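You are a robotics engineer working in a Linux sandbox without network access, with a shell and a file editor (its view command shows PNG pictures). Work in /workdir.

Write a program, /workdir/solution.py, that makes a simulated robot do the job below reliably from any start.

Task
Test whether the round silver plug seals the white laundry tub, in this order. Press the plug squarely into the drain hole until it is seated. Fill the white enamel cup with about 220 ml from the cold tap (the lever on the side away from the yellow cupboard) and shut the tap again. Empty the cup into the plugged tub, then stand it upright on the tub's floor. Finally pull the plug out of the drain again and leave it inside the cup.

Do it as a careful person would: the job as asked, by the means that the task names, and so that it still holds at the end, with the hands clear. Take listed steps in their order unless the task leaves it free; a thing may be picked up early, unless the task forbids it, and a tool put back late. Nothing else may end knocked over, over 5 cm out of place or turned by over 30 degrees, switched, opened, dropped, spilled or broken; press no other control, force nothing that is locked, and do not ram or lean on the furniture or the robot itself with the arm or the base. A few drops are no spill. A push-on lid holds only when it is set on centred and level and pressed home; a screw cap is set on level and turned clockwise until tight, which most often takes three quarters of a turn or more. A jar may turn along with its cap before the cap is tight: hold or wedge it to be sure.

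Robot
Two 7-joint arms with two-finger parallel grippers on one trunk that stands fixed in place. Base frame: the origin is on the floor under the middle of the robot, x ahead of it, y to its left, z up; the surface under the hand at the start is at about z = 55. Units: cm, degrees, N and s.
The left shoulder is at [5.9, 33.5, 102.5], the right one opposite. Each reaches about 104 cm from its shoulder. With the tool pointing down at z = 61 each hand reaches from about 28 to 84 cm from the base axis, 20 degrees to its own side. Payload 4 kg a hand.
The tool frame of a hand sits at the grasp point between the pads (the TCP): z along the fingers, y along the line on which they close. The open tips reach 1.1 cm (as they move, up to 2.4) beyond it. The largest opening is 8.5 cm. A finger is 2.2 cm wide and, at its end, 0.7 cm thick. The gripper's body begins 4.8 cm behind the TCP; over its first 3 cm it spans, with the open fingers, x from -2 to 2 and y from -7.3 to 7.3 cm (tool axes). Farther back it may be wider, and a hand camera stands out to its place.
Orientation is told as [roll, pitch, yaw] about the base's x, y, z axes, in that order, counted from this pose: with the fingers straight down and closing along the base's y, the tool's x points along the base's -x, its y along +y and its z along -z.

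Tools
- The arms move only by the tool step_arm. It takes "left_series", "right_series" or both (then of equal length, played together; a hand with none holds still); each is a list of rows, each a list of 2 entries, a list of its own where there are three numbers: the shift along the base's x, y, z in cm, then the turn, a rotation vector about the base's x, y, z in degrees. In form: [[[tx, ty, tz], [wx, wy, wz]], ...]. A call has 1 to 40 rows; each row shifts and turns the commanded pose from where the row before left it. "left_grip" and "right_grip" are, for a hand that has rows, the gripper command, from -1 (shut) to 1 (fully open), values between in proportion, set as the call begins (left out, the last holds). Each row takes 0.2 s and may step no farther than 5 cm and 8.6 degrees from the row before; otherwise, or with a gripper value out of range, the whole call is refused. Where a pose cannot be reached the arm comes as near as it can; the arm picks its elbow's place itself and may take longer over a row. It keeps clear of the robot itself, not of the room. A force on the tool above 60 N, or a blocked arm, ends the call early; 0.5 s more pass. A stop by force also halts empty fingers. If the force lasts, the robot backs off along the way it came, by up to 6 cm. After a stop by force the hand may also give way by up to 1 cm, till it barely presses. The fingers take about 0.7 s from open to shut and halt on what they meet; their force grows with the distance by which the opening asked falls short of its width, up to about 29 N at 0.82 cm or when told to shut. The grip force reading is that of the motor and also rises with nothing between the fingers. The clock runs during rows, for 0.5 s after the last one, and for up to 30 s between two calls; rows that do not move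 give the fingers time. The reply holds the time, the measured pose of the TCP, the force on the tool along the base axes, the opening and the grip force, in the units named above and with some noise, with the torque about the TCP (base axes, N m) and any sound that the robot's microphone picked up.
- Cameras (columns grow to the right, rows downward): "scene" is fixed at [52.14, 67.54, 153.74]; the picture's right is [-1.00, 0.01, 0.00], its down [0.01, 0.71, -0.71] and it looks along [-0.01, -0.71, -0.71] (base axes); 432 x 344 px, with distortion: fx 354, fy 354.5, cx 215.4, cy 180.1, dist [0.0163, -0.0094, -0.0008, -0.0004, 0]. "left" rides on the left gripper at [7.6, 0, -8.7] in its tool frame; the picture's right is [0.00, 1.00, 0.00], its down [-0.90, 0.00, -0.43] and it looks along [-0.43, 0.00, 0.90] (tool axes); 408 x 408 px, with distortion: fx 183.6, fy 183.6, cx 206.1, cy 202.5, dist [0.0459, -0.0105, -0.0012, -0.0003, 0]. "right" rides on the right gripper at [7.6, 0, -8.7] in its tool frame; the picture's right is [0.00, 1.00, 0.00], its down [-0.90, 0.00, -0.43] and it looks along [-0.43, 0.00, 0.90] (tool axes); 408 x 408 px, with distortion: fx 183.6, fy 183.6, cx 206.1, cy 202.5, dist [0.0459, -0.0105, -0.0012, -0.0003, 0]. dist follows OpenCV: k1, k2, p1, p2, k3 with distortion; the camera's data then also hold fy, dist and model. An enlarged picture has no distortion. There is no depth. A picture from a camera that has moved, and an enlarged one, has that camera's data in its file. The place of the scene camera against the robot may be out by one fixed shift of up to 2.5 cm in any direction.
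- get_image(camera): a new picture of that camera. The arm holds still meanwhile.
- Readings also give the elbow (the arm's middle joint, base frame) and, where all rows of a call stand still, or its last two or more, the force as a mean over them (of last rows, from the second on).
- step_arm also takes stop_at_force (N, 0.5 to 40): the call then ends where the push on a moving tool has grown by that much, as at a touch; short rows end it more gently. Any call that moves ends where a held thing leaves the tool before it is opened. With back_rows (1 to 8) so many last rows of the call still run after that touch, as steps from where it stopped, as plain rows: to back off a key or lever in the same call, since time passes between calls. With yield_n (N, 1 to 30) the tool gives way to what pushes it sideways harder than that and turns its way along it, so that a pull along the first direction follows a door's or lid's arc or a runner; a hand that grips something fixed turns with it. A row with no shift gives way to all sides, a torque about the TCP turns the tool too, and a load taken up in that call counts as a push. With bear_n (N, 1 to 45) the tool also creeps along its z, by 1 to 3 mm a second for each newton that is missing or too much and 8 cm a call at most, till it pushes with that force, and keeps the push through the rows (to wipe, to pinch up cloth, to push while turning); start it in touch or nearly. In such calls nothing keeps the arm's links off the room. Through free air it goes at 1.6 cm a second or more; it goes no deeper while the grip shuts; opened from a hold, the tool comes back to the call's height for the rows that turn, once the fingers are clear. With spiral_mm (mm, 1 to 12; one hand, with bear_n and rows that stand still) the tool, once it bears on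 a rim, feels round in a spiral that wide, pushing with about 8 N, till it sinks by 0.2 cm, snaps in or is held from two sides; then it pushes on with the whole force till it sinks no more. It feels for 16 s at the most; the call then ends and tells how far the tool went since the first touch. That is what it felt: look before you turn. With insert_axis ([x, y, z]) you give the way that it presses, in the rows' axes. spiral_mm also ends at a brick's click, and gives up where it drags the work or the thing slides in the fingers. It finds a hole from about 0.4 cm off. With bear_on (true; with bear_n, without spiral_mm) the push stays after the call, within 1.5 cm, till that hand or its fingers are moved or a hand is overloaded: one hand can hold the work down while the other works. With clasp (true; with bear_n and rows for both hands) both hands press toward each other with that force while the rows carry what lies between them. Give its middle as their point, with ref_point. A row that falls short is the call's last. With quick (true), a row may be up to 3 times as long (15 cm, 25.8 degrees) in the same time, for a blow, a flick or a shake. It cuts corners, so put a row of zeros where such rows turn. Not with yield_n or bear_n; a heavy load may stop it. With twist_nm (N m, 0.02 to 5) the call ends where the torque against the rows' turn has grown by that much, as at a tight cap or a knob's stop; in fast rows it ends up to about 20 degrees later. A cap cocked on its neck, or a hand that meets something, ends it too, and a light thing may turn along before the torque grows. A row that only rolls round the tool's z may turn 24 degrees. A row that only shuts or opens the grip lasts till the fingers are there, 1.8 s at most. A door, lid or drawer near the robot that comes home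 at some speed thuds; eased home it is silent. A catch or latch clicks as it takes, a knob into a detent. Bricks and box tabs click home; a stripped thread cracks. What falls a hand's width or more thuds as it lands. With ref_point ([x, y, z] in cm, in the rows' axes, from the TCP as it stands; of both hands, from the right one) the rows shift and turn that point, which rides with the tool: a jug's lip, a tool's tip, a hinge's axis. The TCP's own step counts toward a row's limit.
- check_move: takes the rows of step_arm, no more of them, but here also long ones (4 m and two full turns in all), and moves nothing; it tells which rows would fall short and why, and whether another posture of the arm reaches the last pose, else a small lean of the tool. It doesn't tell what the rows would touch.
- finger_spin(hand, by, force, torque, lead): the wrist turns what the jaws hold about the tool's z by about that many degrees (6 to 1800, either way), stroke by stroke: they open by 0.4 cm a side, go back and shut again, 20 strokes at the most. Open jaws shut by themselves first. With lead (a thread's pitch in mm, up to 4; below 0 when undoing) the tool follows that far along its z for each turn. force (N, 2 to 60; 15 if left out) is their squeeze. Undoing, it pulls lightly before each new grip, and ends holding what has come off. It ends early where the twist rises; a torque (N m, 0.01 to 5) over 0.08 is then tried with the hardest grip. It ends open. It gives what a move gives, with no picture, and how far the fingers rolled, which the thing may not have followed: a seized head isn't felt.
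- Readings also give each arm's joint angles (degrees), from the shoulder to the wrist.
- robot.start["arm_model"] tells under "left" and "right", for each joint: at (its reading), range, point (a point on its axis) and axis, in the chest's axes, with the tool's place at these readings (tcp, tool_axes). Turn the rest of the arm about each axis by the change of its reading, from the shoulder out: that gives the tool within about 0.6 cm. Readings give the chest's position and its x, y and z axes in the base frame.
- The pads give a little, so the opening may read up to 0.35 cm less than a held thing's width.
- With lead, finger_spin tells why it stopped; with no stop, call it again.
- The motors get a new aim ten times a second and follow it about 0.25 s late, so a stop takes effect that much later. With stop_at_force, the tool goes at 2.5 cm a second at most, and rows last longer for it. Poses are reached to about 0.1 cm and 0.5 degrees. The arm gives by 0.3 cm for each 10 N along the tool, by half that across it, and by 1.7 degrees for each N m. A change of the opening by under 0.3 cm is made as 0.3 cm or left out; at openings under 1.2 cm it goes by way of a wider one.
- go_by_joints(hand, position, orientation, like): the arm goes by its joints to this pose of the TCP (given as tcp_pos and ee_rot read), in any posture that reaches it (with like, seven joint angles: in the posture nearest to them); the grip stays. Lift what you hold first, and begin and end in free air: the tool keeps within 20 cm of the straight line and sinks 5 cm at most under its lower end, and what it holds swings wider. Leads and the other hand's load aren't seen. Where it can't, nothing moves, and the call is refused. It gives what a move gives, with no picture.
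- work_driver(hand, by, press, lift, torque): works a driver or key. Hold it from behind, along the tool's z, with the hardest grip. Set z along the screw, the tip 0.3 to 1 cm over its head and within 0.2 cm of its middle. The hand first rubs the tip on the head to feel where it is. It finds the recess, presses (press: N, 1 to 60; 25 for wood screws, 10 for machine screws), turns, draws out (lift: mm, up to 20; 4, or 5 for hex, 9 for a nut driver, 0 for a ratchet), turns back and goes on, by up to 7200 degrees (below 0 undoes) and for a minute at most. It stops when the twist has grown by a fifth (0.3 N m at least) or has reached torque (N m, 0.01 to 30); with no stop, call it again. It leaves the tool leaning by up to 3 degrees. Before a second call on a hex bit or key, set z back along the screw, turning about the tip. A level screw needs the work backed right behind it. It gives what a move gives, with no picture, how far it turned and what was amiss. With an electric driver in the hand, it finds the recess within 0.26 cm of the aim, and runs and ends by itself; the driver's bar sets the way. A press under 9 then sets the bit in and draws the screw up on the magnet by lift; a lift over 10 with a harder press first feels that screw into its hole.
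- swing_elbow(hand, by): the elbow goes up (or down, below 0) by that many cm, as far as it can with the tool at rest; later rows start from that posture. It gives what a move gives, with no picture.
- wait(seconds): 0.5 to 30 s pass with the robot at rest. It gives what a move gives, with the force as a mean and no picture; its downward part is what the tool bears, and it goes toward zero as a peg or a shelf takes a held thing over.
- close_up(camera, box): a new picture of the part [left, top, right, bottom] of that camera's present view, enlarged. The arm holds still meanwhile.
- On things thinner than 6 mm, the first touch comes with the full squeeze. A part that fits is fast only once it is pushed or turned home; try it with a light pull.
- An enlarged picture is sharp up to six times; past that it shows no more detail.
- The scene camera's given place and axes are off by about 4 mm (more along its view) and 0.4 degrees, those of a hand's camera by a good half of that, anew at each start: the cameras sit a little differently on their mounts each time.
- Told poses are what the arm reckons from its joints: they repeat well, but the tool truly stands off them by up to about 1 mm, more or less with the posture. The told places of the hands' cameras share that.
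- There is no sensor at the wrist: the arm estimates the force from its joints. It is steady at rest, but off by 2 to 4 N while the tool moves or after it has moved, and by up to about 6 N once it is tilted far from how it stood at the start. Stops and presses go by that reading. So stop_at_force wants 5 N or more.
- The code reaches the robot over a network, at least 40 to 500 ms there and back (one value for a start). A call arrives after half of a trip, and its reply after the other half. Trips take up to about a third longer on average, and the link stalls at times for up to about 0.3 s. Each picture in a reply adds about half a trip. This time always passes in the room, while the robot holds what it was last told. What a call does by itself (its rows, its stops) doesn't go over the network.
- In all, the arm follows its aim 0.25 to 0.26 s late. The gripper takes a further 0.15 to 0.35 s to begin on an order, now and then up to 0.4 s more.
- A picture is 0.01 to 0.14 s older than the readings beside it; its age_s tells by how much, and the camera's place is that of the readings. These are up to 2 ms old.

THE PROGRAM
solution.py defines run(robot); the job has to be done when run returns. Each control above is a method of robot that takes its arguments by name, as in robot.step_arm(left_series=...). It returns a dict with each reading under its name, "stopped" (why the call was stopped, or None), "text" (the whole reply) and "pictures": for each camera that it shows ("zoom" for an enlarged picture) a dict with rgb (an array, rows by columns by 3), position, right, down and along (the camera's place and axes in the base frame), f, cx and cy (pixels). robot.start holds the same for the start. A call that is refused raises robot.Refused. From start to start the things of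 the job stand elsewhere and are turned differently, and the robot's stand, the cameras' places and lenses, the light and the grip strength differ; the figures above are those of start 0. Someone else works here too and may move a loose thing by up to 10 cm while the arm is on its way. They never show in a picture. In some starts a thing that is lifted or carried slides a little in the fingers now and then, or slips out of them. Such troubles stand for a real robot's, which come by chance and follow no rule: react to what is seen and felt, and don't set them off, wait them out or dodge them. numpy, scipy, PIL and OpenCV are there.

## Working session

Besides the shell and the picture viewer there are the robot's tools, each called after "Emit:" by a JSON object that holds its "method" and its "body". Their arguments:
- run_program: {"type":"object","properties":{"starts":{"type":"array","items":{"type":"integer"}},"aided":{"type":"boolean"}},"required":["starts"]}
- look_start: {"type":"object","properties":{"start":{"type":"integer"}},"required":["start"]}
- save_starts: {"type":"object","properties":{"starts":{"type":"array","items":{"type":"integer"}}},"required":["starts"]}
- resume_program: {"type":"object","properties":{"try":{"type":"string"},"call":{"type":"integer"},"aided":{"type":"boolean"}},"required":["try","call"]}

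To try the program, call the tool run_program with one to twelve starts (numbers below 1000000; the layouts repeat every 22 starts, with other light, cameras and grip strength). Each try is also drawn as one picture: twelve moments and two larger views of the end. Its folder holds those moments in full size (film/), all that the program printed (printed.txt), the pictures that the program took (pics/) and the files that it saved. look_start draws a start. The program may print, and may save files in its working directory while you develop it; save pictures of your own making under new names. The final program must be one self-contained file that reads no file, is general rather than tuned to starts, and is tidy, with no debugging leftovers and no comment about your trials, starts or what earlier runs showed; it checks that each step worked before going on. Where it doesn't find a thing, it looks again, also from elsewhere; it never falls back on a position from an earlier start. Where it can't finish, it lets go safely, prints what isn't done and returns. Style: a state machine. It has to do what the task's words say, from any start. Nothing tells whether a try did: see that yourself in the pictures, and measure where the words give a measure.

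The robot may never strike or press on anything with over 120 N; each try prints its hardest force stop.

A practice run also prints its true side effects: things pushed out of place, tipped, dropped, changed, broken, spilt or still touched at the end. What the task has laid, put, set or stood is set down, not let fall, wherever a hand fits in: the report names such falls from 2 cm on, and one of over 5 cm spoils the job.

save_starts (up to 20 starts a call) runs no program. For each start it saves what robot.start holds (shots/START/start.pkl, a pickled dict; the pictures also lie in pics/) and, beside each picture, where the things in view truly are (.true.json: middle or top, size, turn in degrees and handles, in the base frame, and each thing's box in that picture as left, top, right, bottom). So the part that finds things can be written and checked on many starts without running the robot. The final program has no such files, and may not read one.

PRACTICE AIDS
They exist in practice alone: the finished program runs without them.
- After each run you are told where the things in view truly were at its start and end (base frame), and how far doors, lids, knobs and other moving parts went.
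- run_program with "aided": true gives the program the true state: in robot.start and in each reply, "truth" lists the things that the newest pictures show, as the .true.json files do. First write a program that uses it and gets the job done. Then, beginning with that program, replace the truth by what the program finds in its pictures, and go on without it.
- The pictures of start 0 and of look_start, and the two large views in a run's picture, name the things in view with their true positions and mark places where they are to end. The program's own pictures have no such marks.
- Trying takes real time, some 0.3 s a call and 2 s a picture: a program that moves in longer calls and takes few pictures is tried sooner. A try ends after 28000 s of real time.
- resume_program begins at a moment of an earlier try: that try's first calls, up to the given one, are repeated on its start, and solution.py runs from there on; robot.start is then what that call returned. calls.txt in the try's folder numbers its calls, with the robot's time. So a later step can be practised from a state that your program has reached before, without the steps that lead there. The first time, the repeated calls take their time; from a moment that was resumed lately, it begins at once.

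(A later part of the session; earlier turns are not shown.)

```bash
cd /workdir && sed -n 1,420p sol.py
```

```text
"""Leak test of a laundry tub: plug the drain, pour in a measured cup of cold water, unplug.

Lengths are in cm and angles in degrees. Once the tub has been found, everything is reckoned in
its frame: the origin on the ground under the drain, x toward the tap, y toward the hot side, z up.
A pose of a hand is (x, y, z, heading, lean, roll); see `attitude`.
"""
from collections import Counter, deque
from contextlib import suppress

import cv2
import numpy as np
from scipy import ndimage
from scipy.sparse.csgraph import dijkstra
from scipy.spatial.transform import Rotation

HANDS = ("left", "right")
CLEARANCE = 0.25                           # the least free space that a planned hand keeps
UP = np.array([0.0, 0.0, 1.0])
FINGERS_DOWN = np.diag([-1.0, 1.0, -1.0])  # the tool's axes at a reading of no roll, pitch or yaw
CAMERA = np.array([7.6, 0.0, -8.7])        # a hand camera's place in its tool frame
CAMERA_AXES = np.array([[0.0, 1.0, 0.0], [-0.903, 0.0, -0.43], [-0.43, 0.0, 0.903]])    # right, down, along

# The tub and its tap.
FLOOR, DECK = 55.0, 86.0
BASIN = (-24.7, 18.7, 25.2)                # front, back and half width of the floor
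SHELL = (-27.55, 33.75, 28.0)              # the same outside, with the deck
TAP_X, OUTLET_X, OUTLET_Z = 27.2, 8.2, 107.5
LEVER_PIVOT = np.array([TAP_X, 0.0, 91.0])
COLD_LEVER = np.array([TAP_X, -7.2, 97.5])
FLANGE_R = 4.5

# The plug and the cup.
PLUG_R, PLUG_HEIGHT, KNOB_Z = 3.4, 2.7, 2.2
BEAD_R, WALL_R, BORE_R = 4.33, 4.12, 3.95
CUP_HEIGHT, CUP_BOTTOM = 8.0, 0.4
RIM = FLOOR + CUP_HEIGHT
FILL_SPOT = np.array([OUTLET_X + 1.0, 0.0, FLOOR])
DRAIN = np.array([0.0, 0.0, FLOOR])
WANTED_ML = 220.0
DRIFT = 1.8                                # how far apart two views may put one and the same place


class Setback(Exception):
    """A step did not work; `state` names the state to go on from, if not the same one."""

    def __init__(self, what, state=None):
        super().__init__(what)
        self.state = state


class NoWay(Setback):
    """The arms cannot do a movement as things stand."""


# ---------------------------------------------------------------- geometry

def turn(rotvec):
    return Rotation.from_rotvec(np.radians(rotvec)).as_matrix()


def bearing(angle):
    """Level unit vectors at these angles from x."""
    a = np.radians(angle)
    return np.stack([np.cos(a), np.sin(a), np.zeros_like(a)], -1)


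def level(vectors):
    return vectors * [1, 1, 0]


def apart(a, b):
    return float(np.linalg.norm(level(a - b)))


def wrapped(angle):
    return (angle + 180.0) % 360.0 - 180.0


def attitude(poses):
    """Tool axes: the fingers lean from straight down toward the heading, then roll about
    themselves. At roll 0 the camera is on the low side of the hand, at 180 on top."""
    a = np.asarray(poses, float)[..., 3:].reshape(-1, 3) * [1, -1, 1] + [0, 180, 0]
    return Rotation.from_euler("ZYZ", a, degrees=True).as_matrix().reshape(np.shape(poses)[:-1] + (3, 3))


def pose(position, heading, lean, roll):
    angles = np.stack(np.broadcast_arrays(heading, lean, roll), -1).astype(float)
    return np.concatenate(np.broadcast_arrays(np.asarray(position, float), angles), -1)


def pose_of(position, axes):
    heading, lean, roll = Rotation.from_matrix(axes).as_euler("ZYZ", degrees=True).T
    return pose(position, heading, 180 - lean, roll)


def shifted(poses, by):
    out = np.array(poses, float)
    out[..., :3] += by
    return out


def backed(poses, distance):
    """The poses drawn back along their fingers."""
    return shifted(poses, -attitude(poses)[..., 2] * distance)


def between(keys, cm=3.0, degrees=12.0):
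    """Poses along the straight lines through key poses (..., keys, 6), and each one's leg."""
    out, legs = [keys[..., 0, :]], [0]
    for leg in range(1, keys.shape[-2]):
        a, b = keys[..., leg - 1, :], keys[..., leg, :]
        span = np.linalg.norm((b - a)[..., :3], axis=-1).max(), np.abs((b - a)[..., 3:]).sum(-1).max()
        count = int(max(1, np.ceil(span[0] / cm), np.ceil(span[1] / degrees)))
        out += [a + (b - a) * k / count for k in range(1, count + 1)]
        legs += [leg] * count
    return np.stack(out, -2), np.array(legs)


def ring(radius, count):
    return radius * bearing(np.arange(count) * 360.0 / count)


def balls(centres, radius):
    centres = np.asarray(centres, float)
    return np.concatenate([centres, np.broadcast_to(radius, centres.shape[:-1])[..., None]], -1)


def placed(shape, position, axes):
    """Balls given in a moving frame, at each of its places."""
    centres = shape[..., :3] @ np.swapaxes(axes, -1, -2) + position[..., None, :]
    return np.concatenate([centres, np.broadcast_to(shape[..., 3:], centres.shape[:-1] + (1,))], -1)


def pad_reach(width):
    """How far the finger tips stand beyond the TCP at this opening."""
    return np.sqrt(5.715 ** 2 - (width / 2 - 0.49) ** 2) - 3.3


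def hand_shape(width):
    """Balls that cover a hand with this opening, in its tool frame."""
    tip, half = pad_reach(width), width / 2
    side = [(x, half + y, tip - z, r) for x in (-0.7, 0.7) for y, z, r in ((0.35, 0.4, 0.45), (0.5, 1.7, 0.6))]
    side += [(0, half + 0.8, tip - 3.1, 1.2), (0, half + 0.9, tip - 4.9, 1.7), (0, half + 2.2, tip - 5.1, 1.3),
             (0, half / 2 + 4.1, tip / 2 - 6.3, 1.3), (0, 5.7, -7.6, 1.5), (0, 2.5, -7.0, 2.6),
             (7.7, 0.8, -9.8, 2.7), (5.3, 2.4, -15.3, 3.0)]
    middle = [(0, 0, -4.8, 2.4), (0, 0, -9.5, 4.0), (-3.6, 0, -10, 2.6)]
    wrist = [(0, 0, z, 4.2) for z in (-13, -17, -21, -25)]
    return np.array(side + [(x, -y, z, r) for x, y, z, r in side] + middle + wrist, float)


def plug_shape(foot):
    return balls(foot + ring(PLUG_R - 0.5, 10) + UP, 0.5)


def cup_shape(foot, handle):
    body = [balls(foot + ring(BEAD_R - 1.5, 8) + z * UP, 1.7) for z in (2.3, 6.6)]
    return np.vstack(body + [balls([foot + 5.8 * bearing(handle) + 5.0 * UP], 2.0)])


# ---------------------------------------------------------------- the room

def box_distance(points, low, high):
    out = np.maximum(np.subtract(low, points, dtype=points.dtype), np.subtract(points, high, dtype=points.dtype))
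    return np.linalg.norm(np.maximum(out, 0), axis=-1) + np.minimum(out.max(-1), 0)


def rod_distance(points, a, b, radius):
    along = np.subtract(b, a)
    part = np.clip((points - a) @ along / (along @ along), 0, 1)
    return np.linalg.norm(points - a - part[..., None] * along, axis=-1) - radius


def tap_rods():
    reach = (TAP_X - OUTLET_X) / 2
    arch = [(TAP_X, 0, DECK)] + [(TAP_X - reach + reach * np.cos(a), 0, 112 + reach * np.sin(a))
                                 for a in np.linspace(0, np.pi, 6)] + [(OUTLET_X, 0, OUTLET_Z + 1)]
    return [(a, b, 1.5) for a, b in zip(arch, arch[1:])] + [
        ((TAP_X, 0, DECK), (TAP_X, 0, 93.5), 2.4), ((TAP_X, -6.3, 91), (TAP_X, 6.3, 91), 1.25),
        ((TAP_X, 6.4, 91), (TAP_X, 7.3, 98.4), 0.8), ((TAP_X, -6.4, 91), (TAP_X, -7.3, 98.4), 0.8)]


class Room:
    """What an arm has to keep clear of: the furniture, the robot's stand and loose `things` (balls)."""
    FAR = 8.0
    FURNITURE = [((-14, 88, 0), (40, 300, 300)), ((24, -67, 0), (40, -45, 300)), ((-30, -300, 0), (40, -73, 300))]

    def __init__(self, frame, things=(), water=False):
        self.frame = frame
        self.things = np.vstack([np.zeros((0, 4)), *things])
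        self.rods = tap_rods() + [((OUTLET_X, 0, RIM), (OUTLET_X, 0, OUTLET_Z), 1.0)] * water

    def gap(self, shape, headroom=1.0):
        """The free space round each of these balls, counted up to FAR. Heights are known better
        than places, so the space over the floor and the deck may count `headroom` times."""
        p, radius = shape[..., :3].reshape(-1, 3), shape[..., 3].ravel()
        inside = np.minimum(np.minimum(p[:, 0] - BASIN[0], BASIN[1] - p[:, 0]), BASIN[2] - np.abs(p[:, 1]))
        shell = box_distance(p, (SHELL[0], -SHELL[2], 0), (SHELL[1], SHELL[2], DECK))
        gap = np.where(inside > 0, np.hypot(inside, np.maximum(p[:, 2] - DECK, 0)), shell)
        gap = np.where((shell < p[:, 2] - DECK + 1e-6) & (inside <= 0), radius + (shell - radius) * headroom, gap)
        gap = np.minimum(np.minimum(gap, SHELL[1] - p[:, 0]), radius + (p[:, 2] - FLOOR - radius) * headroom)
        reach = radius + self.FAR
        near = np.abs(p[:, 1]) > 45 - reach
        for low, high in self.FURNITURE:
            gap[near] = np.minimum(gap[near], box_distance(p[near], low, high))
        near = (np.abs(p[:, 1]) < 8 + reach) & (p[:, 0] > OUTLET_X - 2 - reach) & (p[:, 2] < 124 + reach)
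        gap[near] = np.minimum(gap[near], np.min([rod_distance(p[near], *rod) for rod in self.rods], 0))
        if len(self.things):
            centres, sizes = self.things[:, :3], self.things[:, 3]
            near = box_distance(p, centres.min(0), centres.max(0)) < sizes.max() + reach
            square = (p[near] ** 2).sum(1)[:, None] + (centres ** 2).sum(1) - 2 * p[near] @ centres.T
            gap[near] = np.minimum(gap[near], (np.sqrt(np.maximum(square, 0)) - sizes).min(1))
        x, y, z = self.frame.to_base(p).T
        stand = np.minimum(np.hypot(np.maximum(x - 18, 0), np.maximum(z - 76, 0)), np.hypot(x, y) - 6)
        gap = np.minimum(gap, np.minimum(stand, x + 28))
        return np.minimum(gap - radius, self.FAR).reshape(shape.shape[:-1])


class Frame:
    """Where the tub stands in the robot's base frame."""

    def __init__(self, x=0.0, y=0.0, angle=0.0):
        self.origin, self.angle, self.axes = np.array([x, y, 0.0]), angle, turn(angle * UP)

    def to_base(self, points):
        return points @ self.axes.T + self.origin

    def from_base(self, points):
        return (points - self.origin) @ self.axes


# ---------------------------------------------------------------- the arms

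class Arm:
    """The kinematics of one arm in the tub's frame; postures are rows of seven joint angles."""

    def __init__(self, model, chest, chest_axes, frame):
        axes = np.array(chest_axes, float) @ frame.axes
        self.zero = np.array(model["at"], float)
        self.low, self.high = np.array(model["range"], float).T
        self.points = frame.from_base(np.array(chest, float)) + np.array(model["point"] + [model["tcp"]]) @ axes
        self.axes = np.array(model["axis"]) @ axes
        self.axes /= np.linalg.norm(self.axes, axis=1, keepdims=True)
        self.tool = Rotation.from_matrix((np.array(model["tool_axes"]) @ axes).T).as_matrix()
        self.cross = np.array([np.cross(np.eye(3), axis) for axis in self.axes])

    def forward(self, postures):
        """The TCP, the tool's axes, and the joints' points and axes."""
        angles = np.radians(np.atleast_2d(postures) - self.zero)[..., None, None]
        turned = np.broadcast_to(np.eye(3), (len(angles), 3, 3))
        points, axes = [np.broadcast_to(self.points[0], (len(angles), 3))], []
        for i, k in enumerate(self.cross):
            axes.append(turned @ self.axes[i])
            turned = turned @ (np.eye(3) + np.sin(angles[:, i]) * k + (1 - np.cos(angles[:, i])) * (k @ k))
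            points.append(points[-1] + turned @ (self.points[i + 1] - self.points[i]))
        return points[7], turned @ self.tool, np.stack(points[:7], 1), np.stack(axes, 1)

    def reach(self, postures, position, axes, steps):
        """Moves the joints as little as it can toward tool poses, like the arm's own controller.
        Gives the postures and what is left of the way."""
        for step in range(steps + 1):
            tcp, tool, points, joint_axes = self.forward(postures)
            rest = np.c_[(position - tcp) / 30, Rotation.from_matrix(axes @ np.swapaxes(tool, 1, 2)).as_rotvec()]
            if step == steps:
                return postures, 30 * np.linalg.norm(rest, axis=1)
            rates = np.concatenate([np.cross(joint_axes, tcp[:, None] - points) / 30, joint_axes], 2)
            damped = np.swapaxes(rates, 1, 2) @ rates + 1e-3 * np.eye(6)
            move = (rates @ np.linalg.solve(damped, rest[..., None]))[..., 0]
            move *= np.minimum(1, 0.5 / (np.abs(move).max(1, keepdims=True) + 1e-9))
            postures = np.clip(postures + np.degrees(move), self.low, self.high)

    def links(self, postures):
        """Balls that cover the arm from the shoulder to the wrist, with the TCP and the tool's axes."""
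        tcp, tool, points, _ = self.forward(postures)
        shoulder, elbow, wrist = points[:, 1:2], points[:, 3:4], points[:, 5:6]
        part = np.linspace(0.2, 1, 5)[:, None]
        centres = np.concatenate([shoulder + (elbow - shoulder) * part[1:], elbow + (wrist - elbow) * part], 1)
        return balls(centres, [6, 6, 6.5, 7.5, 6.5, 5.5, 5, 5, 6]), tcp, tool

    def base(self):
        return balls(self.points[1] - np.outer([0, 8, 16, 24], UP), 6.5)

    def body(self, posture, width):
        links, tcp, tool = self.links(posture)
        return np.vstack([self.base(), links[0], placed(hand_shape(width), tcp, tool)[0]])

    def slack(self, postures):
        """The least room that any joint has left."""
        return np.minimum(postures - self.low, self.high - postures).min(-1)

    def link_gap(self, links, room, hand):
        """The least free space round the links, also between the upper arm and the hand."""
        upper = np.concatenate([np.broadcast_to(self.base(), (len(links), 4, 4)), links[:, :3]], 1)
        ends = np.concatenate([links[:, -1:], hand[:, ::3]], 1)
        spans = np.linalg.norm(upper[:, None, :, :3] - ends[:, :, None, :3], axis=-1)
        return np.minimum(room.gap(links).min(1), (spans - upper[:, None, :, 3] - ends[..., 3:]).min((1, 2)) - 2)

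    def natural(self, wrists, rng):
        """Random postures with the elbow up that roughly face these places of the wrist."""
        low, high = [-45, -20, -70, 40, -130, -100, -150], [45, 70, 70, 130, 130, 100, 150]
        postures = rng.uniform(low, high, (len(wrists), 7))
        toward, ahead = wrists - self.points[1], np.cross(self.axes[1], UP)
        swing = np.degrees(np.arctan2(toward[:, 1], toward[:, 0]) - np.arctan2(ahead[1], ahead[0]))
        postures[:, 0] += wrapped(self.zero[0] + self.axes[0, 2] * swing)
        return np.clip(postures, self.low, self.high)


# ---------------------------------------------------------------- planning

class Options:
    """Ways to do one movement: key poses (n, keys, 6) with a cost for each way. `load` (balls,
    as they stand at the key `taken`) rides in the hand from there to the key `left`."""

    def __init__(self, keys, cost, width, load=None, taken=0, left=0, clearance=CLEARANCE):
        self.keys, self.cost, self.width = np.stack(keys, 1), np.array(cost, float), width
        self.load, self.taken, self.left, self.clearance = load, taken, left, clearance

    def shape(self, rows, leg):
        hand = np.broadcast_to(hand_shape(self.width), (len(rows),) + hand_shape(self.width).shape)
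        if self.load is None or not self.taken < leg <= self.left:
            return hand
        grasp = self.keys[rows, self.taken]
        axes = np.swapaxes(attitude(grasp), 1, 2)
        return np.concatenate([hand, placed(self.load, -(axes @ grasp[:, :3, None])[..., 0], axes)], 1)


def crowding(gap, wanted):
    return np.maximum(1 - gap / wanted, 0) ** 2


def rehearse(arm, room, options, rows, postures):
    """Plays these options from these first postures; gives a cost for each, infinite where it fails."""
    path = between(options.keys[rows])[0]
    axes, postures = attitude(path), postures.copy()
    worst, alive = np.zeros((4, len(rows))), np.arange(len(rows))
    for step in range(path.shape[1]):
        q, miss = arm.reach(postures[alive], path[alive, step, :3], axes[alive, step], 3)
        links, tcp, tool = arm.links(q)
        gap, slack = arm.link_gap(links, room, placed(hand_shape(options.width), tcp, tool)), arm.slack(q)
        odd = crowding(np.abs(q[:, 1]), 15) + crowding(np.abs(q[:, 5]), 20) + crowding(q[:, 3], 35)
        jump = np.abs(q - postures[alive]).max(1)
        worst[:, alive] = np.maximum(worst[:, alive], [crowding(gap, 7), crowding(slack, 30), odd, jump / 60])
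        postures[alive] = q
        alive = alive[(miss < 0.3) & (gap > 1.0) & (slack > 5) & (jump < 35)]
        if not len(alive):
            break
    cost = np.full(len(rows), np.inf)
    cost[alive] = np.array([6, 3, 1.5, 1]) @ worst[:, alive]
    return cost


def screen(arm, room, options):
    """The cost of options for the hand alone; infinite where it is out of reach, touches or
    was not tried because there are enough."""
    wrists = options.keys[..., :3] - 31 * attitude(options.keys)[..., 2]
    stretch = np.linalg.norm(wrists - arm.points[1], axis=-1)
    guess = options.cost + 2 * crowding(73 - stretch.max(1), 8)
    waiting = np.flatnonzero((stretch.max(1) < 72.5) & (stretch.min(1) > 26) & np.isfinite(guess))
    waiting = waiting[np.argsort(guess[waiting] + 3 * (waiting * 0.618 % 1))]
    cost = np.full(len(guess), np.inf)
    for first in range(0, len(waiting), 500):
        rows = waiting[first:first + 500]
        path, legs = between(options.keys[rows], 3.0, 15.0)
        alive, total, least = np.arange(len(rows)), np.zeros(len(rows)), np.full(len(rows), Room.FAR)
        for step in np.argsort(np.arange(len(legs)) * 0.618 % 1):
            at = path[alive, step]
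            gap = room.gap(placed(options.shape(rows[alive], legs[step]), at[:, :3], attitude(at)), headroom=4).min(1)
            total[alive] += crowding(gap, 5) / len(legs)
            least[alive] = np.minimum(least[alive], gap)
            alive = alive[gap > options.clearance]
            if not len(alive):
                break
        cost[rows[alive]] = (guess[rows] + 4 * total + 3 * crowding(least, 2.5))[alive]
        if np.isfinite(cost).sum() > 300:
            break
    return cost


def best_ways(arm, room, options, posture, rng, count=8):
    """The cheapest options for this arm that differ well, each as (cost, row, first posture)."""
    cost = screen(arm, room, options)
    rows = np.argsort(cost + rng.uniform(0, 1.5, len(cost)))[:min(160, np.isfinite(cost).sum())]
    if not len(rows):
        return []
    rows = np.resize(rows, min(1600, 60 * len(rows)))
    first, axes = options.keys[rows, 0], attitude(options.keys[rows, 0])
    seeds = arm.natural(first[:, :3] - 31 * axes[..., 2], rng)
    seeds[:len(rows) // 8] = posture
    seeds, miss = arm.reach(seeds, first[:, :3], axes, 24)
    good = (miss < 0.1) & (arm.slack(seeds) > 8)
    rows, seeds = rows[good], seeds[good]
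    if not len(rows):
        return []
    cost = cost[rows] + rehearse(arm, room, options, rows, seeds) + joint_distance(seeds, posture) / 150
    ways = []
    while len(ways) < count and np.isfinite(cost).any():
        best = cost.argmin()
        ways.append((cost[best], rows[best], seeds[best]))
        cost[joint_distance(seeds, seeds[best]) < 20 + 8 * len(ways)] = np.inf
    return ways


def joint_distance(a, b):
    return np.linalg.norm((a - b) * [1, 1, 0.8, 0.8, 0.5, 0.5, 0.3], axis=-1)


def route(arm, room, shape, start, goal, rng):
    """Postures that lead from start to goal in straight, free lines of the joints, or None."""
    def gaps(postures):
        links, tcp, tool = arm.links(postures)
        hand = placed(shape, tcp, tool)
        return np.minimum(arm.link_gap(links, room, hand), room.gap(hand).min(1))

    ends = np.array([start, goal])
    allowed = gaps(ends) - 0.3

    def free(postures):
        eased = allowed + 0.1 * joint_distance(postures[:, None], ends)
        return gaps(postures) > np.minimum(eased.min(1), 3.5)

    mix = rng.choice([0, 1, 0.3, 0.5, 0.7], (700, 1))
```

```bash
cd /workdir && cp sol.py solution.py && cp sol.py solution_v9.py && sed -n 1180,1676p sol.py
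```

```text
        """Looks over an area, then closely at what is most like the thing."""
        hand, picture = self.look_over(area, thing)
        for guess in distinct(standing(picture, thing, *area[:2]), 3):
            picture = self.close_look(hand, thing, guess)
            foot = spot(picture, thing, guess)
            if foot is not None:
                return foot, picture
        return None, None

    def see_fallen(self, hand, kinds, guess):
        """How a thing that has fallen in one of these ways may lie near the guess: scores, ways and lies."""
        picture = self.body.picture(hand, around(kinds[0].frames(guess, kinds[0].tilt)[0], kinds[0].height + 6, 0))
        return [(quality, kind, lie) for kind in kinds for lie, quality in lying(picture, kind, guess, (1.8, 1.8, 27))
                if quality >= kind.least]

    def seek_fallen(self, kinds):
        """The way in which a thing has fallen, and its lie anywhere on the tub's floor or None."""
        hand, picture = self.look_over(FLOOR_AREA, kinds[0])
        guesses = distinct(lying(picture, kinds[0], level(FLOOR_AREA[0]), (*FLOOR_AREA[1], 180)), 4)
        found = [each for guess in guesses for each in self.see_fallen(hand, kinds, guess)]
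        return max(found, key=lambda each: each[0])[1:] if found else (kinds[0], None)

    def find_cup(self):
        """Looks from new places till the cup and its handle are plain; then for a cup that has fallen over."""
        best = 0.0
        for _ in range(4):
            foot, picture = self.seek(CUP, FLOOR_AREA)
            if foot is not None:
                self.cup, (handle, margin) = foot, handle_in(picture, foot)
                if margin > best:
                    self.handle, best = handle, margin
                if best > 0.25:
                    return
        if self.cup is None:
            self.pick_up([FALLEN_CUP], cup_righting, CUP_GRIP)

    def find_plug(self):
        """Looks on the deck, on the floor and on the cup's rim; then for a plug that has turned over."""
        decks = sorted(DECK_AREAS, key=lambda area: apart(area[0], self.plug_hint))
        areas = [FLOOR_AREA, *decks] if self.plug_hint[0] < BASIN[1] else [*decks, FLOOR_AREA]
        for area in areas[:1] + areas:
            self.plug = self.seek(PLUG, area)[0]
            if self.plug is not None:
                return
        on_rim = self.seek(PLUG, (self.cup + CUP_HEIGHT * UP, (5, 5), RIM_VIEW))[0]
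        if on_rim is not None and apart(on_rim, self.cup) > 2.3:
            self.plug = on_rim
        else:
            self.pick_up([FALLEN_PLUG, PLUG_ON_KNOB], plug_righting, DISC_GRIP)

    def locate(self):
        if self.cup is None:
            self.find_cup()
        if self.plug is None:
            self.find_plug()
        self.plug_hint = self.plug

    def plug_aim(self, picture):
        """Finds the plug on the way in; gives the shift from where it was believed to be."""
        believed, self.plug = self.plug, spot(picture, PLUG, self.plug)
        if self.plug is None or apart(self.plug, believed) > 1.3:
            raise Setback("the plug is not where it was")
        return self.plug - believed

    def cup_aim(self, hand):
        believed, self.cup = self.cup, self.see(hand, CUP, self.cup)
        if self.cup is None or apart(self.cup, believed) > 1.3:
            self.cup = None
            raise Setback("the cup is not where it was")
        return self.cup - believed

    def plug_offset(self, hand):
        """How far the plug lies off the middle of the drain, both seen in one picture."""
        picture = self.close_look(hand, FLANGE, DRAIN)
        self.plug = spot(picture, PLUG, DRAIN)
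        return np.inf if self.plug is None else apart(self.plug, self.drain_in(picture))

    @staticmethod
    def drain_in(picture):
        drain = spot(picture, FLANGE, DRAIN, DRIFT)
        return DRAIN if drain is None else drain

    def gauge(self, hand):
        """The ml in the cup, seen from this hand."""
        picture = self.body.picture(hand, around(self.cup, 6.0, CUP_HEIGHT))
        self.cup = spot(picture, CUP, self.cup, DRIFT)
        if self.cup is None:
            raise Setback("the cup is not where it was")
        return water_volume(picture, self.cup)

    def see_held_plug(self):
        """Finds how the plug sits in the fingers now; gives the picture."""
        hold = self.hold
        picture = self.body.picture(hold.hand, around(hold.foot - 2 * UP, PLUG_R + 2.5, PLUG_HEIGHT + 2))
        hold.foot = held_plug_in(picture, hold.foot)
        return picture

    # ---- handling

    def take(self, hand, keys, thing, foot, widths):
        """Goes in through these keys, the last being the grasp, and shuts the fingers on the thing."""
        body = self.body
        self.reaching, opening = hand, body.width(hand)
        body.follow(hand, keys, cm=0.5, stop_at_force=GUARD)
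        body.grip(hand, 0)
        if not widths[0] < body.width(hand) < widths[1]:
            body.grip(hand, opening)
            raise Setback(f"the fingers missed the {thing.name}")
        self.hold = Hold(body, hand, thing, opening, widths[0] - 0.05, keys[-1])
        self.hold.foot = foot

    def take_plug(self, hand, grasp):
        foot, self.plug = self.plug, None
        self.take(hand, [backed(grasp, 5), grasp], PLUG, foot, KNOB_GRIP)

    def take_cup(self, hand, keys):
        foot, self.cup = self.cup, None
        self.take(hand, keys, CUP, foot, CUP_GRIP)

    def carry(self, keys, **pace):
        hold = self.hold
        for key in np.atleast_2d(keys):
            self.body.follow(hold.hand, [hold.trail[-1], key], **pace)
            hold.trail.append(key)
            if self.body.width(hold.hand) < hold.narrowest:
                raise Setback(f"the {hold.thing.name} has slid toward the finger tips")

    def lower(self, depth):
        """Lowers the held thing by `depth` at most; gives how far it went till it touched, or infinity."""
        body, hand = self.body, self.hold.hand
        top = body.tcp(hand)[2]
        return top - body.tcp(hand)[2] if body.nudge(hand, -depth * UP, cm=0.3, stop_at_force=6) else np.inf

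    def land(self, goal, early):
        """Takes the held thing over the goal and lowers it till it touches, `early` cm too soon at most."""
        hold = self.hold
        self.carry(shifted(hold.trail[-1], level(goal - hold.foot)), cm=1.0)
        gap = hold.foot[2] - goal[2]
        if not gap - early < self.lower(gap + 2.0) < np.inf:
            raise Setback(f"the {hold.thing.name} did not touch down where it should")

    def let_go(self, opening=None):
        hold, self.hold = self.hold, None
        if hold.thing is PLUG:
            self.plug_hint = hold.foot
        self.body.grip(hold.hand, opening or hold.opening)

    def leave(self, keys):
        """Lets go and leaves through these keys, the first being where the hand was expected to be."""
        body, hand = self.body, self.hold.hand
        self.let_go()
        body.nudge(hand, 0.4 * UP)
        body.follow(hand, shifted(keys, body.tcp(hand) - keys[0, :3]), cm=1.2)
        self.reaching = None

    def move_plug(self, goals, leans, clearance=CLEARANCE):
        body = self.body
        options = plug_options(self.rng, self.room(self.cup_balls()), self.plug, goals, leans, clearance)
        hand, keys = body.engage(options, self.cup_balls(), self.plug_balls())
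        goal = landing(self.plug, keys[1], keys[7])
        plugging = apart(goal, DRAIN) < 0.1
        picture = self.close_look(hand, PLUG, self.plug)
        keys[1:4, :3] += self.plug_aim(picture)
        if plugging and apart(self.plug, DRAIN) < 2 * DRIFT:
            goal = self.drain_in(picture)
        self.take_plug(hand, keys[1])
        self.carry(keys[2:4], cm=0.7)
        self.carry(keys[4:7])
        self.see_held_plug()
        self.land(goal, 1.8)
        if plugging:
            body.press(hand, 15)
        self.leave(keys[7:])
        self.plug = self.see(hand, PLUG, goal)

    def free_plug(self):
        """Draws the plug out from beside the tap, with as much room for the fingers as can be had."""
        goals = scatter(self.rng, [25, 14, DECK], [27, 20, DECK]) * [1, np.sign(self.plug[1]), 1]
        for clearance in np.arange(CLEARANCE, -0.3, -0.15):
            with suppress(NoWay):
                return self.move_plug(goals, (30, 85), clearance)
        raise NoWay("there is no room for the fingers at the plug")

    def move_cup(self, goals, dislike=0, height=3.5, fallen=()):
        options = carry_options(self.rng, self.cup, self.handle, goals, dislike, height)
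        hand, keys = self.body.engage(options, [*self.plug_balls(), *fallen], self.cup_balls())
        goal = landing(self.cup, keys[2], keys[6])
        keys[1:4, :3] += self.cup_aim(hand)
        self.take_cup(hand, keys[1:3])
        self.carry(keys[3:6], cm=1.2)
        self.land(goal, 3.5)
        self.handle += keys[6, 3] - keys[2, 3]
        self.leave(keys[6:])
        self.cup = self.see(hand, CUP, goal)

    def take_cup_away(self, place, fallen=()):
        """Lifts the cup higher than a plug on its edge, and stands it well away from this place."""
        goals, dislike = self.cup_places()
        close = crowding(np.linalg.norm(level(goals - place), axis=1), 25)
        self.move_cup(goals, dislike + 40 * close, 2 * PLUG_R + 0.7, fallen)

    def pick_up(self, kinds, righting, widths):
        """Stands a fallen thing up or, where it lies too badly for that, lays it down within better reach.
        The cup is taken away where it may hide, prop up or block the plug. Always ends in a setback,
        so that the state looks afresh."""
        thing, lie = self.seek_fallen(kinds)
        if lie is None:
            if thing is not FALLEN_CUP:
                self.take_cup_away(self.cup)
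            raise Setback(f"the {thing.name} was not to be seen")
        for upright in (True, False):
            options = righting(self.rng, thing, lie, upright)
            with suppress(NoWay):
                hand, keys = self.body.engage(options, self.things(), [options.load])
                break
        else:
            if thing is not FALLEN_CUP:
                self.take_cup_away(lie, [options.load])
            raise Setback(f"the fallen {thing.name} was out of reach")
        seen = next((seen for _, _, seen in self.see_fallen(hand, [thing], lie) if apart(seen, lie) < 0.8), lie)
        keys[1:4, :3] += level(seen - lie)
        self.take(hand, keys[1:3], thing, thing.frames(seen, thing.tilt)[0], widths)
        self.carry(keys[3:5], cm=1.2)
        if self.lower(RIGHTING_LIFT + 2) == np.inf:
            raise Setback(f"the {thing.name} did not touch down")
        self.leave(keys[5:])
        raise Setback(f"the {thing.name} had fallen over")

    def make_room(self):
        """Takes the plug, if it is out of the drain, and the cup by turns to where upright fingers reach them."""
        goals, dislike = self.cup_places()
        self.plugs_turn = not self.plugs_turn and apart(self.plug, DRAIN) > DRIFT
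        if self.plugs_turn:
            with suppress(NoWay):
                return self.move_plug(self.rng.choice(goals[dislike <= np.percentile(dislike, 35)], WAYS), (0, 52))
        return self.move_cup(goals, dislike)

    def cup_places(self):
        shoulders = [arm.points[1] for arm in self.body.arms.values()]
        return standing_room(self.rng, min(shoulders, key=lambda shoulder: apart(shoulder, DRAIN)))

    # ---- the tap

    def swing_lever(self, hand, angle):
        """Turns the gripped lever about its pivot, toward the front where the angle is positive."""
        count = int(abs(angle) / 2.5) + 1
        rotvec = np.array([0, -angle / count, 0])
        path = [turn(rotvec * k) @ (self.body.tcp(hand) - LEVER_PIVOT) for k in range(count + 1)]
        self.body.step(hand, np.diff(path, axis=0), np.tile(rotvec, (count, 1)))

    def grip_lever(self, hand):
        """Shuts the fingers on the lever and moves over till it lies midway between them."""
        body = self.body
        body.grip(hand, 0)
        for _ in range(3):
            push = body.force(hand) @ body.axes(hand)[:, 1]
            if abs(push) < 8:
                break
            play = max(body.width(hand) - 1.5, 0)
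            body.nudge(hand, body.axes(hand)[:, 1] * (0.015 * push + np.sign(push) * play / 2))
        if not 1.0 < body.width(hand) < 2.0:
            raise Setback("the fingers missed the cold lever")

    def draw_water(self, hand, watcher, volume):
        """Runs a thin stream till the cup is nearly full enough, and shuts the tap."""
        body = self.body
        opened, since, pause, rate = LEVER_ANGLE, body.clock(), 7.0 if volume < 100 else 2.0, 3.0
        try:
            self.swing_lever(hand, opened)
            while volume + 2.2 * rate < WANTED_ML:
                body.wait(pause)
                before, volume = volume, self.gauge(watcher)
                span, since = body.clock() - since, body.clock()
                rate += ((volume - before) / span - rate) * min(span / 6, 1)
                change = 0.7 if rate < 1.5 else -0.7 if rate > 5.5 else 0
                if opened + change > 13:
                    raise Setback("no water arrives in the cup")
                if change:
                    opened += change
                    self.swing_lever(hand, change)
                pause = np.clip((WANTED_ML - volume) / max(rate, 3) * 0.6 - 1.5, 0.5, 8)
        finally:
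            self.swing_lever(hand, -opened)
            body.bear(hand, [1, 0, 0], 20)

    def settled_volume(self, hand, watcher):
        """The ml in the cup once its level stands still."""
        for _ in range(3):
            volume = self.gauge(watcher)
            self.body.wait(4)
            if self.gauge(watcher) < volume + 4:
                return volume
            self.body.bear(hand, [1, 0, 0], 25)
        raise Setback("the tap keeps running")

    # ---- the states

    def find_tub(self):
        body = self.body
        pictures = [Picture(data, Frame()) for data in self.overview.values()]
        place, quality = tub_in(pictures, np.array([58.0, 0.0, 0.0]), (33, 60, 120), 3)
        if quality > 0.4:
            body.set_frame(Frame(*place))
            return "survey"
        body.set_frame(Frame())
        for hand, side in zip(HANDS, (1, -1)):
            shifts, turns = np.tile([-0.2, -0.1 * side, 0.2], (10, 1)), np.tile([0, 0, -3 * side], (10, 1))
            body.step(hand, shifts, turns, stop_at_force=GUARD)
        self.overview = {name: body.call("get_image", camera=name)["pictures"][name] for name in ("scene", *HANDS)}
        raise Setback("the tub is not to be seen")

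    def survey(self):
        """Fixes the tub's frame by a look from above."""
        body = self.body
        hand = self.take_view(FLOOR_AREA[0], FLOOR_AREA[2])
        pictures = [body.picture(hand, points) for points in (TUB_OUTLINE[:, 0], around(FLOOR_AREA[0], 32, 0))]
        pictures += [Picture(self.overview[camera], body.frame) for camera in HANDS]
        place, quality = tub_in(pictures, np.zeros(3), (2.5, 2.5, 5), 0.5)
        drain = self.see(hand, FLANGE, level(place) + FLOOR * UP)
        if quality < 0.5:
            raise Setback("the tub does not look as expected")
        origin = body.frame.to_base(place if drain is None else drain)
        body.set_frame(Frame(origin[0], origin[1], body.frame.angle + place[2]))
        return "place_plug"

    def place_plug(self):
        self.locate()
        if apart(self.plug, DRAIN) < DRIFT:
            return "press_plug"
        if apart(self.cup, DRAIN) < 8.9 or apart(self.cup + 6 * bearing(self.handle), DRAIN) < 6.2:
            self.move_cup(*self.cup_places())
            return "place_plug"
        try:
            self.move_plug(DRAIN, (0, 52))
        except NoWay:
            if self.plug[2] > RIM:
                self.free_plug()
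            else:
                self.move_cup(*self.cup_places())
        return "place_plug"

    def press_plug(self):
        body = self.body
        self.locate()
        hand, keys = body.engage(press_options(self.rng, self.plug), self.cup_balls(), self.plug_balls())
        believed = self.plug
        if self.plug_offset(hand) > 0.5:
            if self.plug is not None:
                self.move_plug(DRAIN, (0, 30))
            return "place_plug"
        keys[1, :3] += self.plug - believed
        self.reaching, self.plug = hand, None
        body.follow(hand, shifted(keys[1], 1.2 * UP), cm=0.5, stop_at_force=GUARD)
        touched = body.nudge(hand, -2.2 * UP, cm=0.3, stop_at_force=6)
        if not touched or abs(body.tcp(hand)[2] - keys[1, 2]) > 0.6:
            raise Setback("the knob of the plug was not felt at its height", "place_plug")
        pressed = body.press(hand, 33)
        body.nudge(hand, 2 * UP)
        body.follow(hand, keys[0])
        self.reaching = None
        if self.plug_offset(hand) > 0.6 or not pressed:
            raise Setback("the plug is not seated", "place_plug")
        return "place_cup"

    def place_cup(self):
        self.locate()
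        if apart(self.cup, FILL_SPOT) < 1.0:
            return "fill_cup"
        self.move_cup(FILL_SPOT)
        return "place_cup"

    def fill_cup(self):
        body = self.body
        self.locate()
        if apart(self.cup, FILL_SPOT) > 1.7:
            return "place_cup"
        hand, keys = body.engage(lever_options(self.rng), self.things(), water=True)
        arm = body.arms[hand]
        gripping = arm.reach(body.posture(hand)[None], keys[1, :3], attitude(keys[1]), 10)[0]
        needed = np.vstack([arm.body(posture, LEVER_OPENING) for posture in (body.posture(hand), gripping)])
        options = view_options(self.rng, self.room([needed]), self.cup + CUP_HEIGHT * UP, *LEVEL_VIEW)
        watcher = body.engage(options, self.things(), busy=(hand, needed), water=True)[0]
        try:
            body.follow(hand, keys[1], cm=0.5, stop_at_force=GUARD)
            self.grip_lever(hand)
            while (volume := self.settled_volume(hand, watcher)) < WANTED_ML - 15:
                self.draw_water(hand, watcher, volume)
        finally:
            body.grip(hand, LEVER_OPENING)
            body.follow(hand, keys[0], cm=1.0)
        print(f"The cup holds about {volume:.0f} ml.")
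        self.pours = 0
        return "check_plug"

    def check_plug(self):
        """The plug has to sit in the drain both before and after the pouring."""
        self.locate()
        if not any(self.plug_offset(self.take_view(DRAIN, DRAIN_VIEW, self.cup_balls())) < 0.8 for _ in range(2)):
            raise Setback("the plug has not stayed in the drain", "place_plug")
        return "check_cup" if self.pours else "empty_cup"

    def empty_cup(self):
        body = self.body
        self.locate()
        options = pour_options(self.rng, self.cup, self.handle, *self.cup_places())
        hand, keys = body.engage(options, self.plug_balls(), self.cup_balls())
        goal = landing(self.cup, keys[2], keys[8])
        keys[1:4, :3] += self.cup_aim(hand)
        self.take_cup(hand, keys[1:3])
        self.carry(keys[3:5], cm=1.0, degrees=4.0)
        self.carry(keys[5], degrees=3.0)
        body.wait(2)
        self.pours += 1
        self.carry(keys[6:8])
        self.land(goal, 4.0)
        self.handle += keys[8, 3] - keys[2, 3]
        self.leave(keys[8:])
        self.cup = self.see(hand, CUP, goal)
        return "check_plug"

    def check_cup(self):
        self.locate()
        left = self.gauge(self.take_view(self.cup + CUP_HEIGHT * UP, LEVEL_VIEW))
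        if left > 20 and self.pours < 3:
            return "empty_cup"
        if left > 20:
            print(f"Not done: about {left:.0f} ml seem to stay in the cup.")
        return "stow_plug"

    def stow_plug(self):
        body = self.body
        self.locate()
        if apart(self.plug, self.cup) < DRIFT:
            return "clear_hands"
        try:
            options = stow_options(self.rng, self.room(self.cup_balls()), self.plug, self.cup)
            hand, keys = body.engage(options, self.cup_balls(), self.plug_balls())
        except NoWay:
            self.make_room()
            return "stow_plug"
        keys[1:3, :3] += self.plug_aim(self.close_look(hand, PLUG, self.plug))
        self.take_plug(hand, keys[1])
        self.carry(keys[2:4], cm=1.2)
        self.cup = spot(self.see_held_plug(), CUP, self.cup)
        if self.cup is None:
            raise Setback("the cup is not where it was")
        self.land(self.cup + CUP_BOTTOM * UP, 3.5)
        self.let_go(3.0)
        body.nudge(hand, 12 * UP)
        self.reaching = None
        picture = self.close_look(hand, CUP, self.cup)
        self.cup = spot(picture, CUP, self.cup)
        self.plug = None if self.cup is None else spot(picture, PLUG, self.cup + CUP_BOTTOM * UP, 0.8)
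        return "stow_plug"

    def clear_hands(self):
        for hand in HANDS:
            self.body.park(hand, self.things())
        return "done"

    def recover(self, setback):
        """Puts back what a hand still holds, and takes that hand out from among the things."""
        body, hold = self.body, self.hold
        if isinstance(setback, NoWay):
            self.plug = None
        try:
            if hold and body.width(hold.hand) > 0.15 and len(hold.trail) > 1:
                body.follow(hold.hand, hold.trail[:0:-1], cm=1.2)
                self.lower(hold.trail[1][2] - hold.trail[0][2] + 1)
        finally:
            if hold:
                self.let_go()
            hand, self.reaching = self.reaching, None
            if hand:
                body.withdraw(hand)


def run(robot):
    job, state, visits, setbacks = Job(robot), "find_tub", Counter(), Counter()
    while state != "done" and setbacks[state] < ATTEMPTS and visits[state] < 3 * ATTEMPTS:
        visits[state] += 1
        try:
            state = getattr(job, state)()
        except Setback as setback:
            print(f"Setback in {state}: {setback}.")
            setbacks[state] += 1
            state = setback.state or AFTER_SETBACK.get(state, state)
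            with suppress(Setback):
                job.recover(setback)
    if state == "done":
        print("Done: the plug lies in the cup, which stands upright in the tub.")
        return
    if state != "find_tub":
        with suppress(Setback):
            job.clear_hands()
    first = next(number for number, (_, states) in enumerate(STEPS) if state in states)
    print("Not done: " + "; ".join(step for step, _ in STEPS[first:]) + ".")
```

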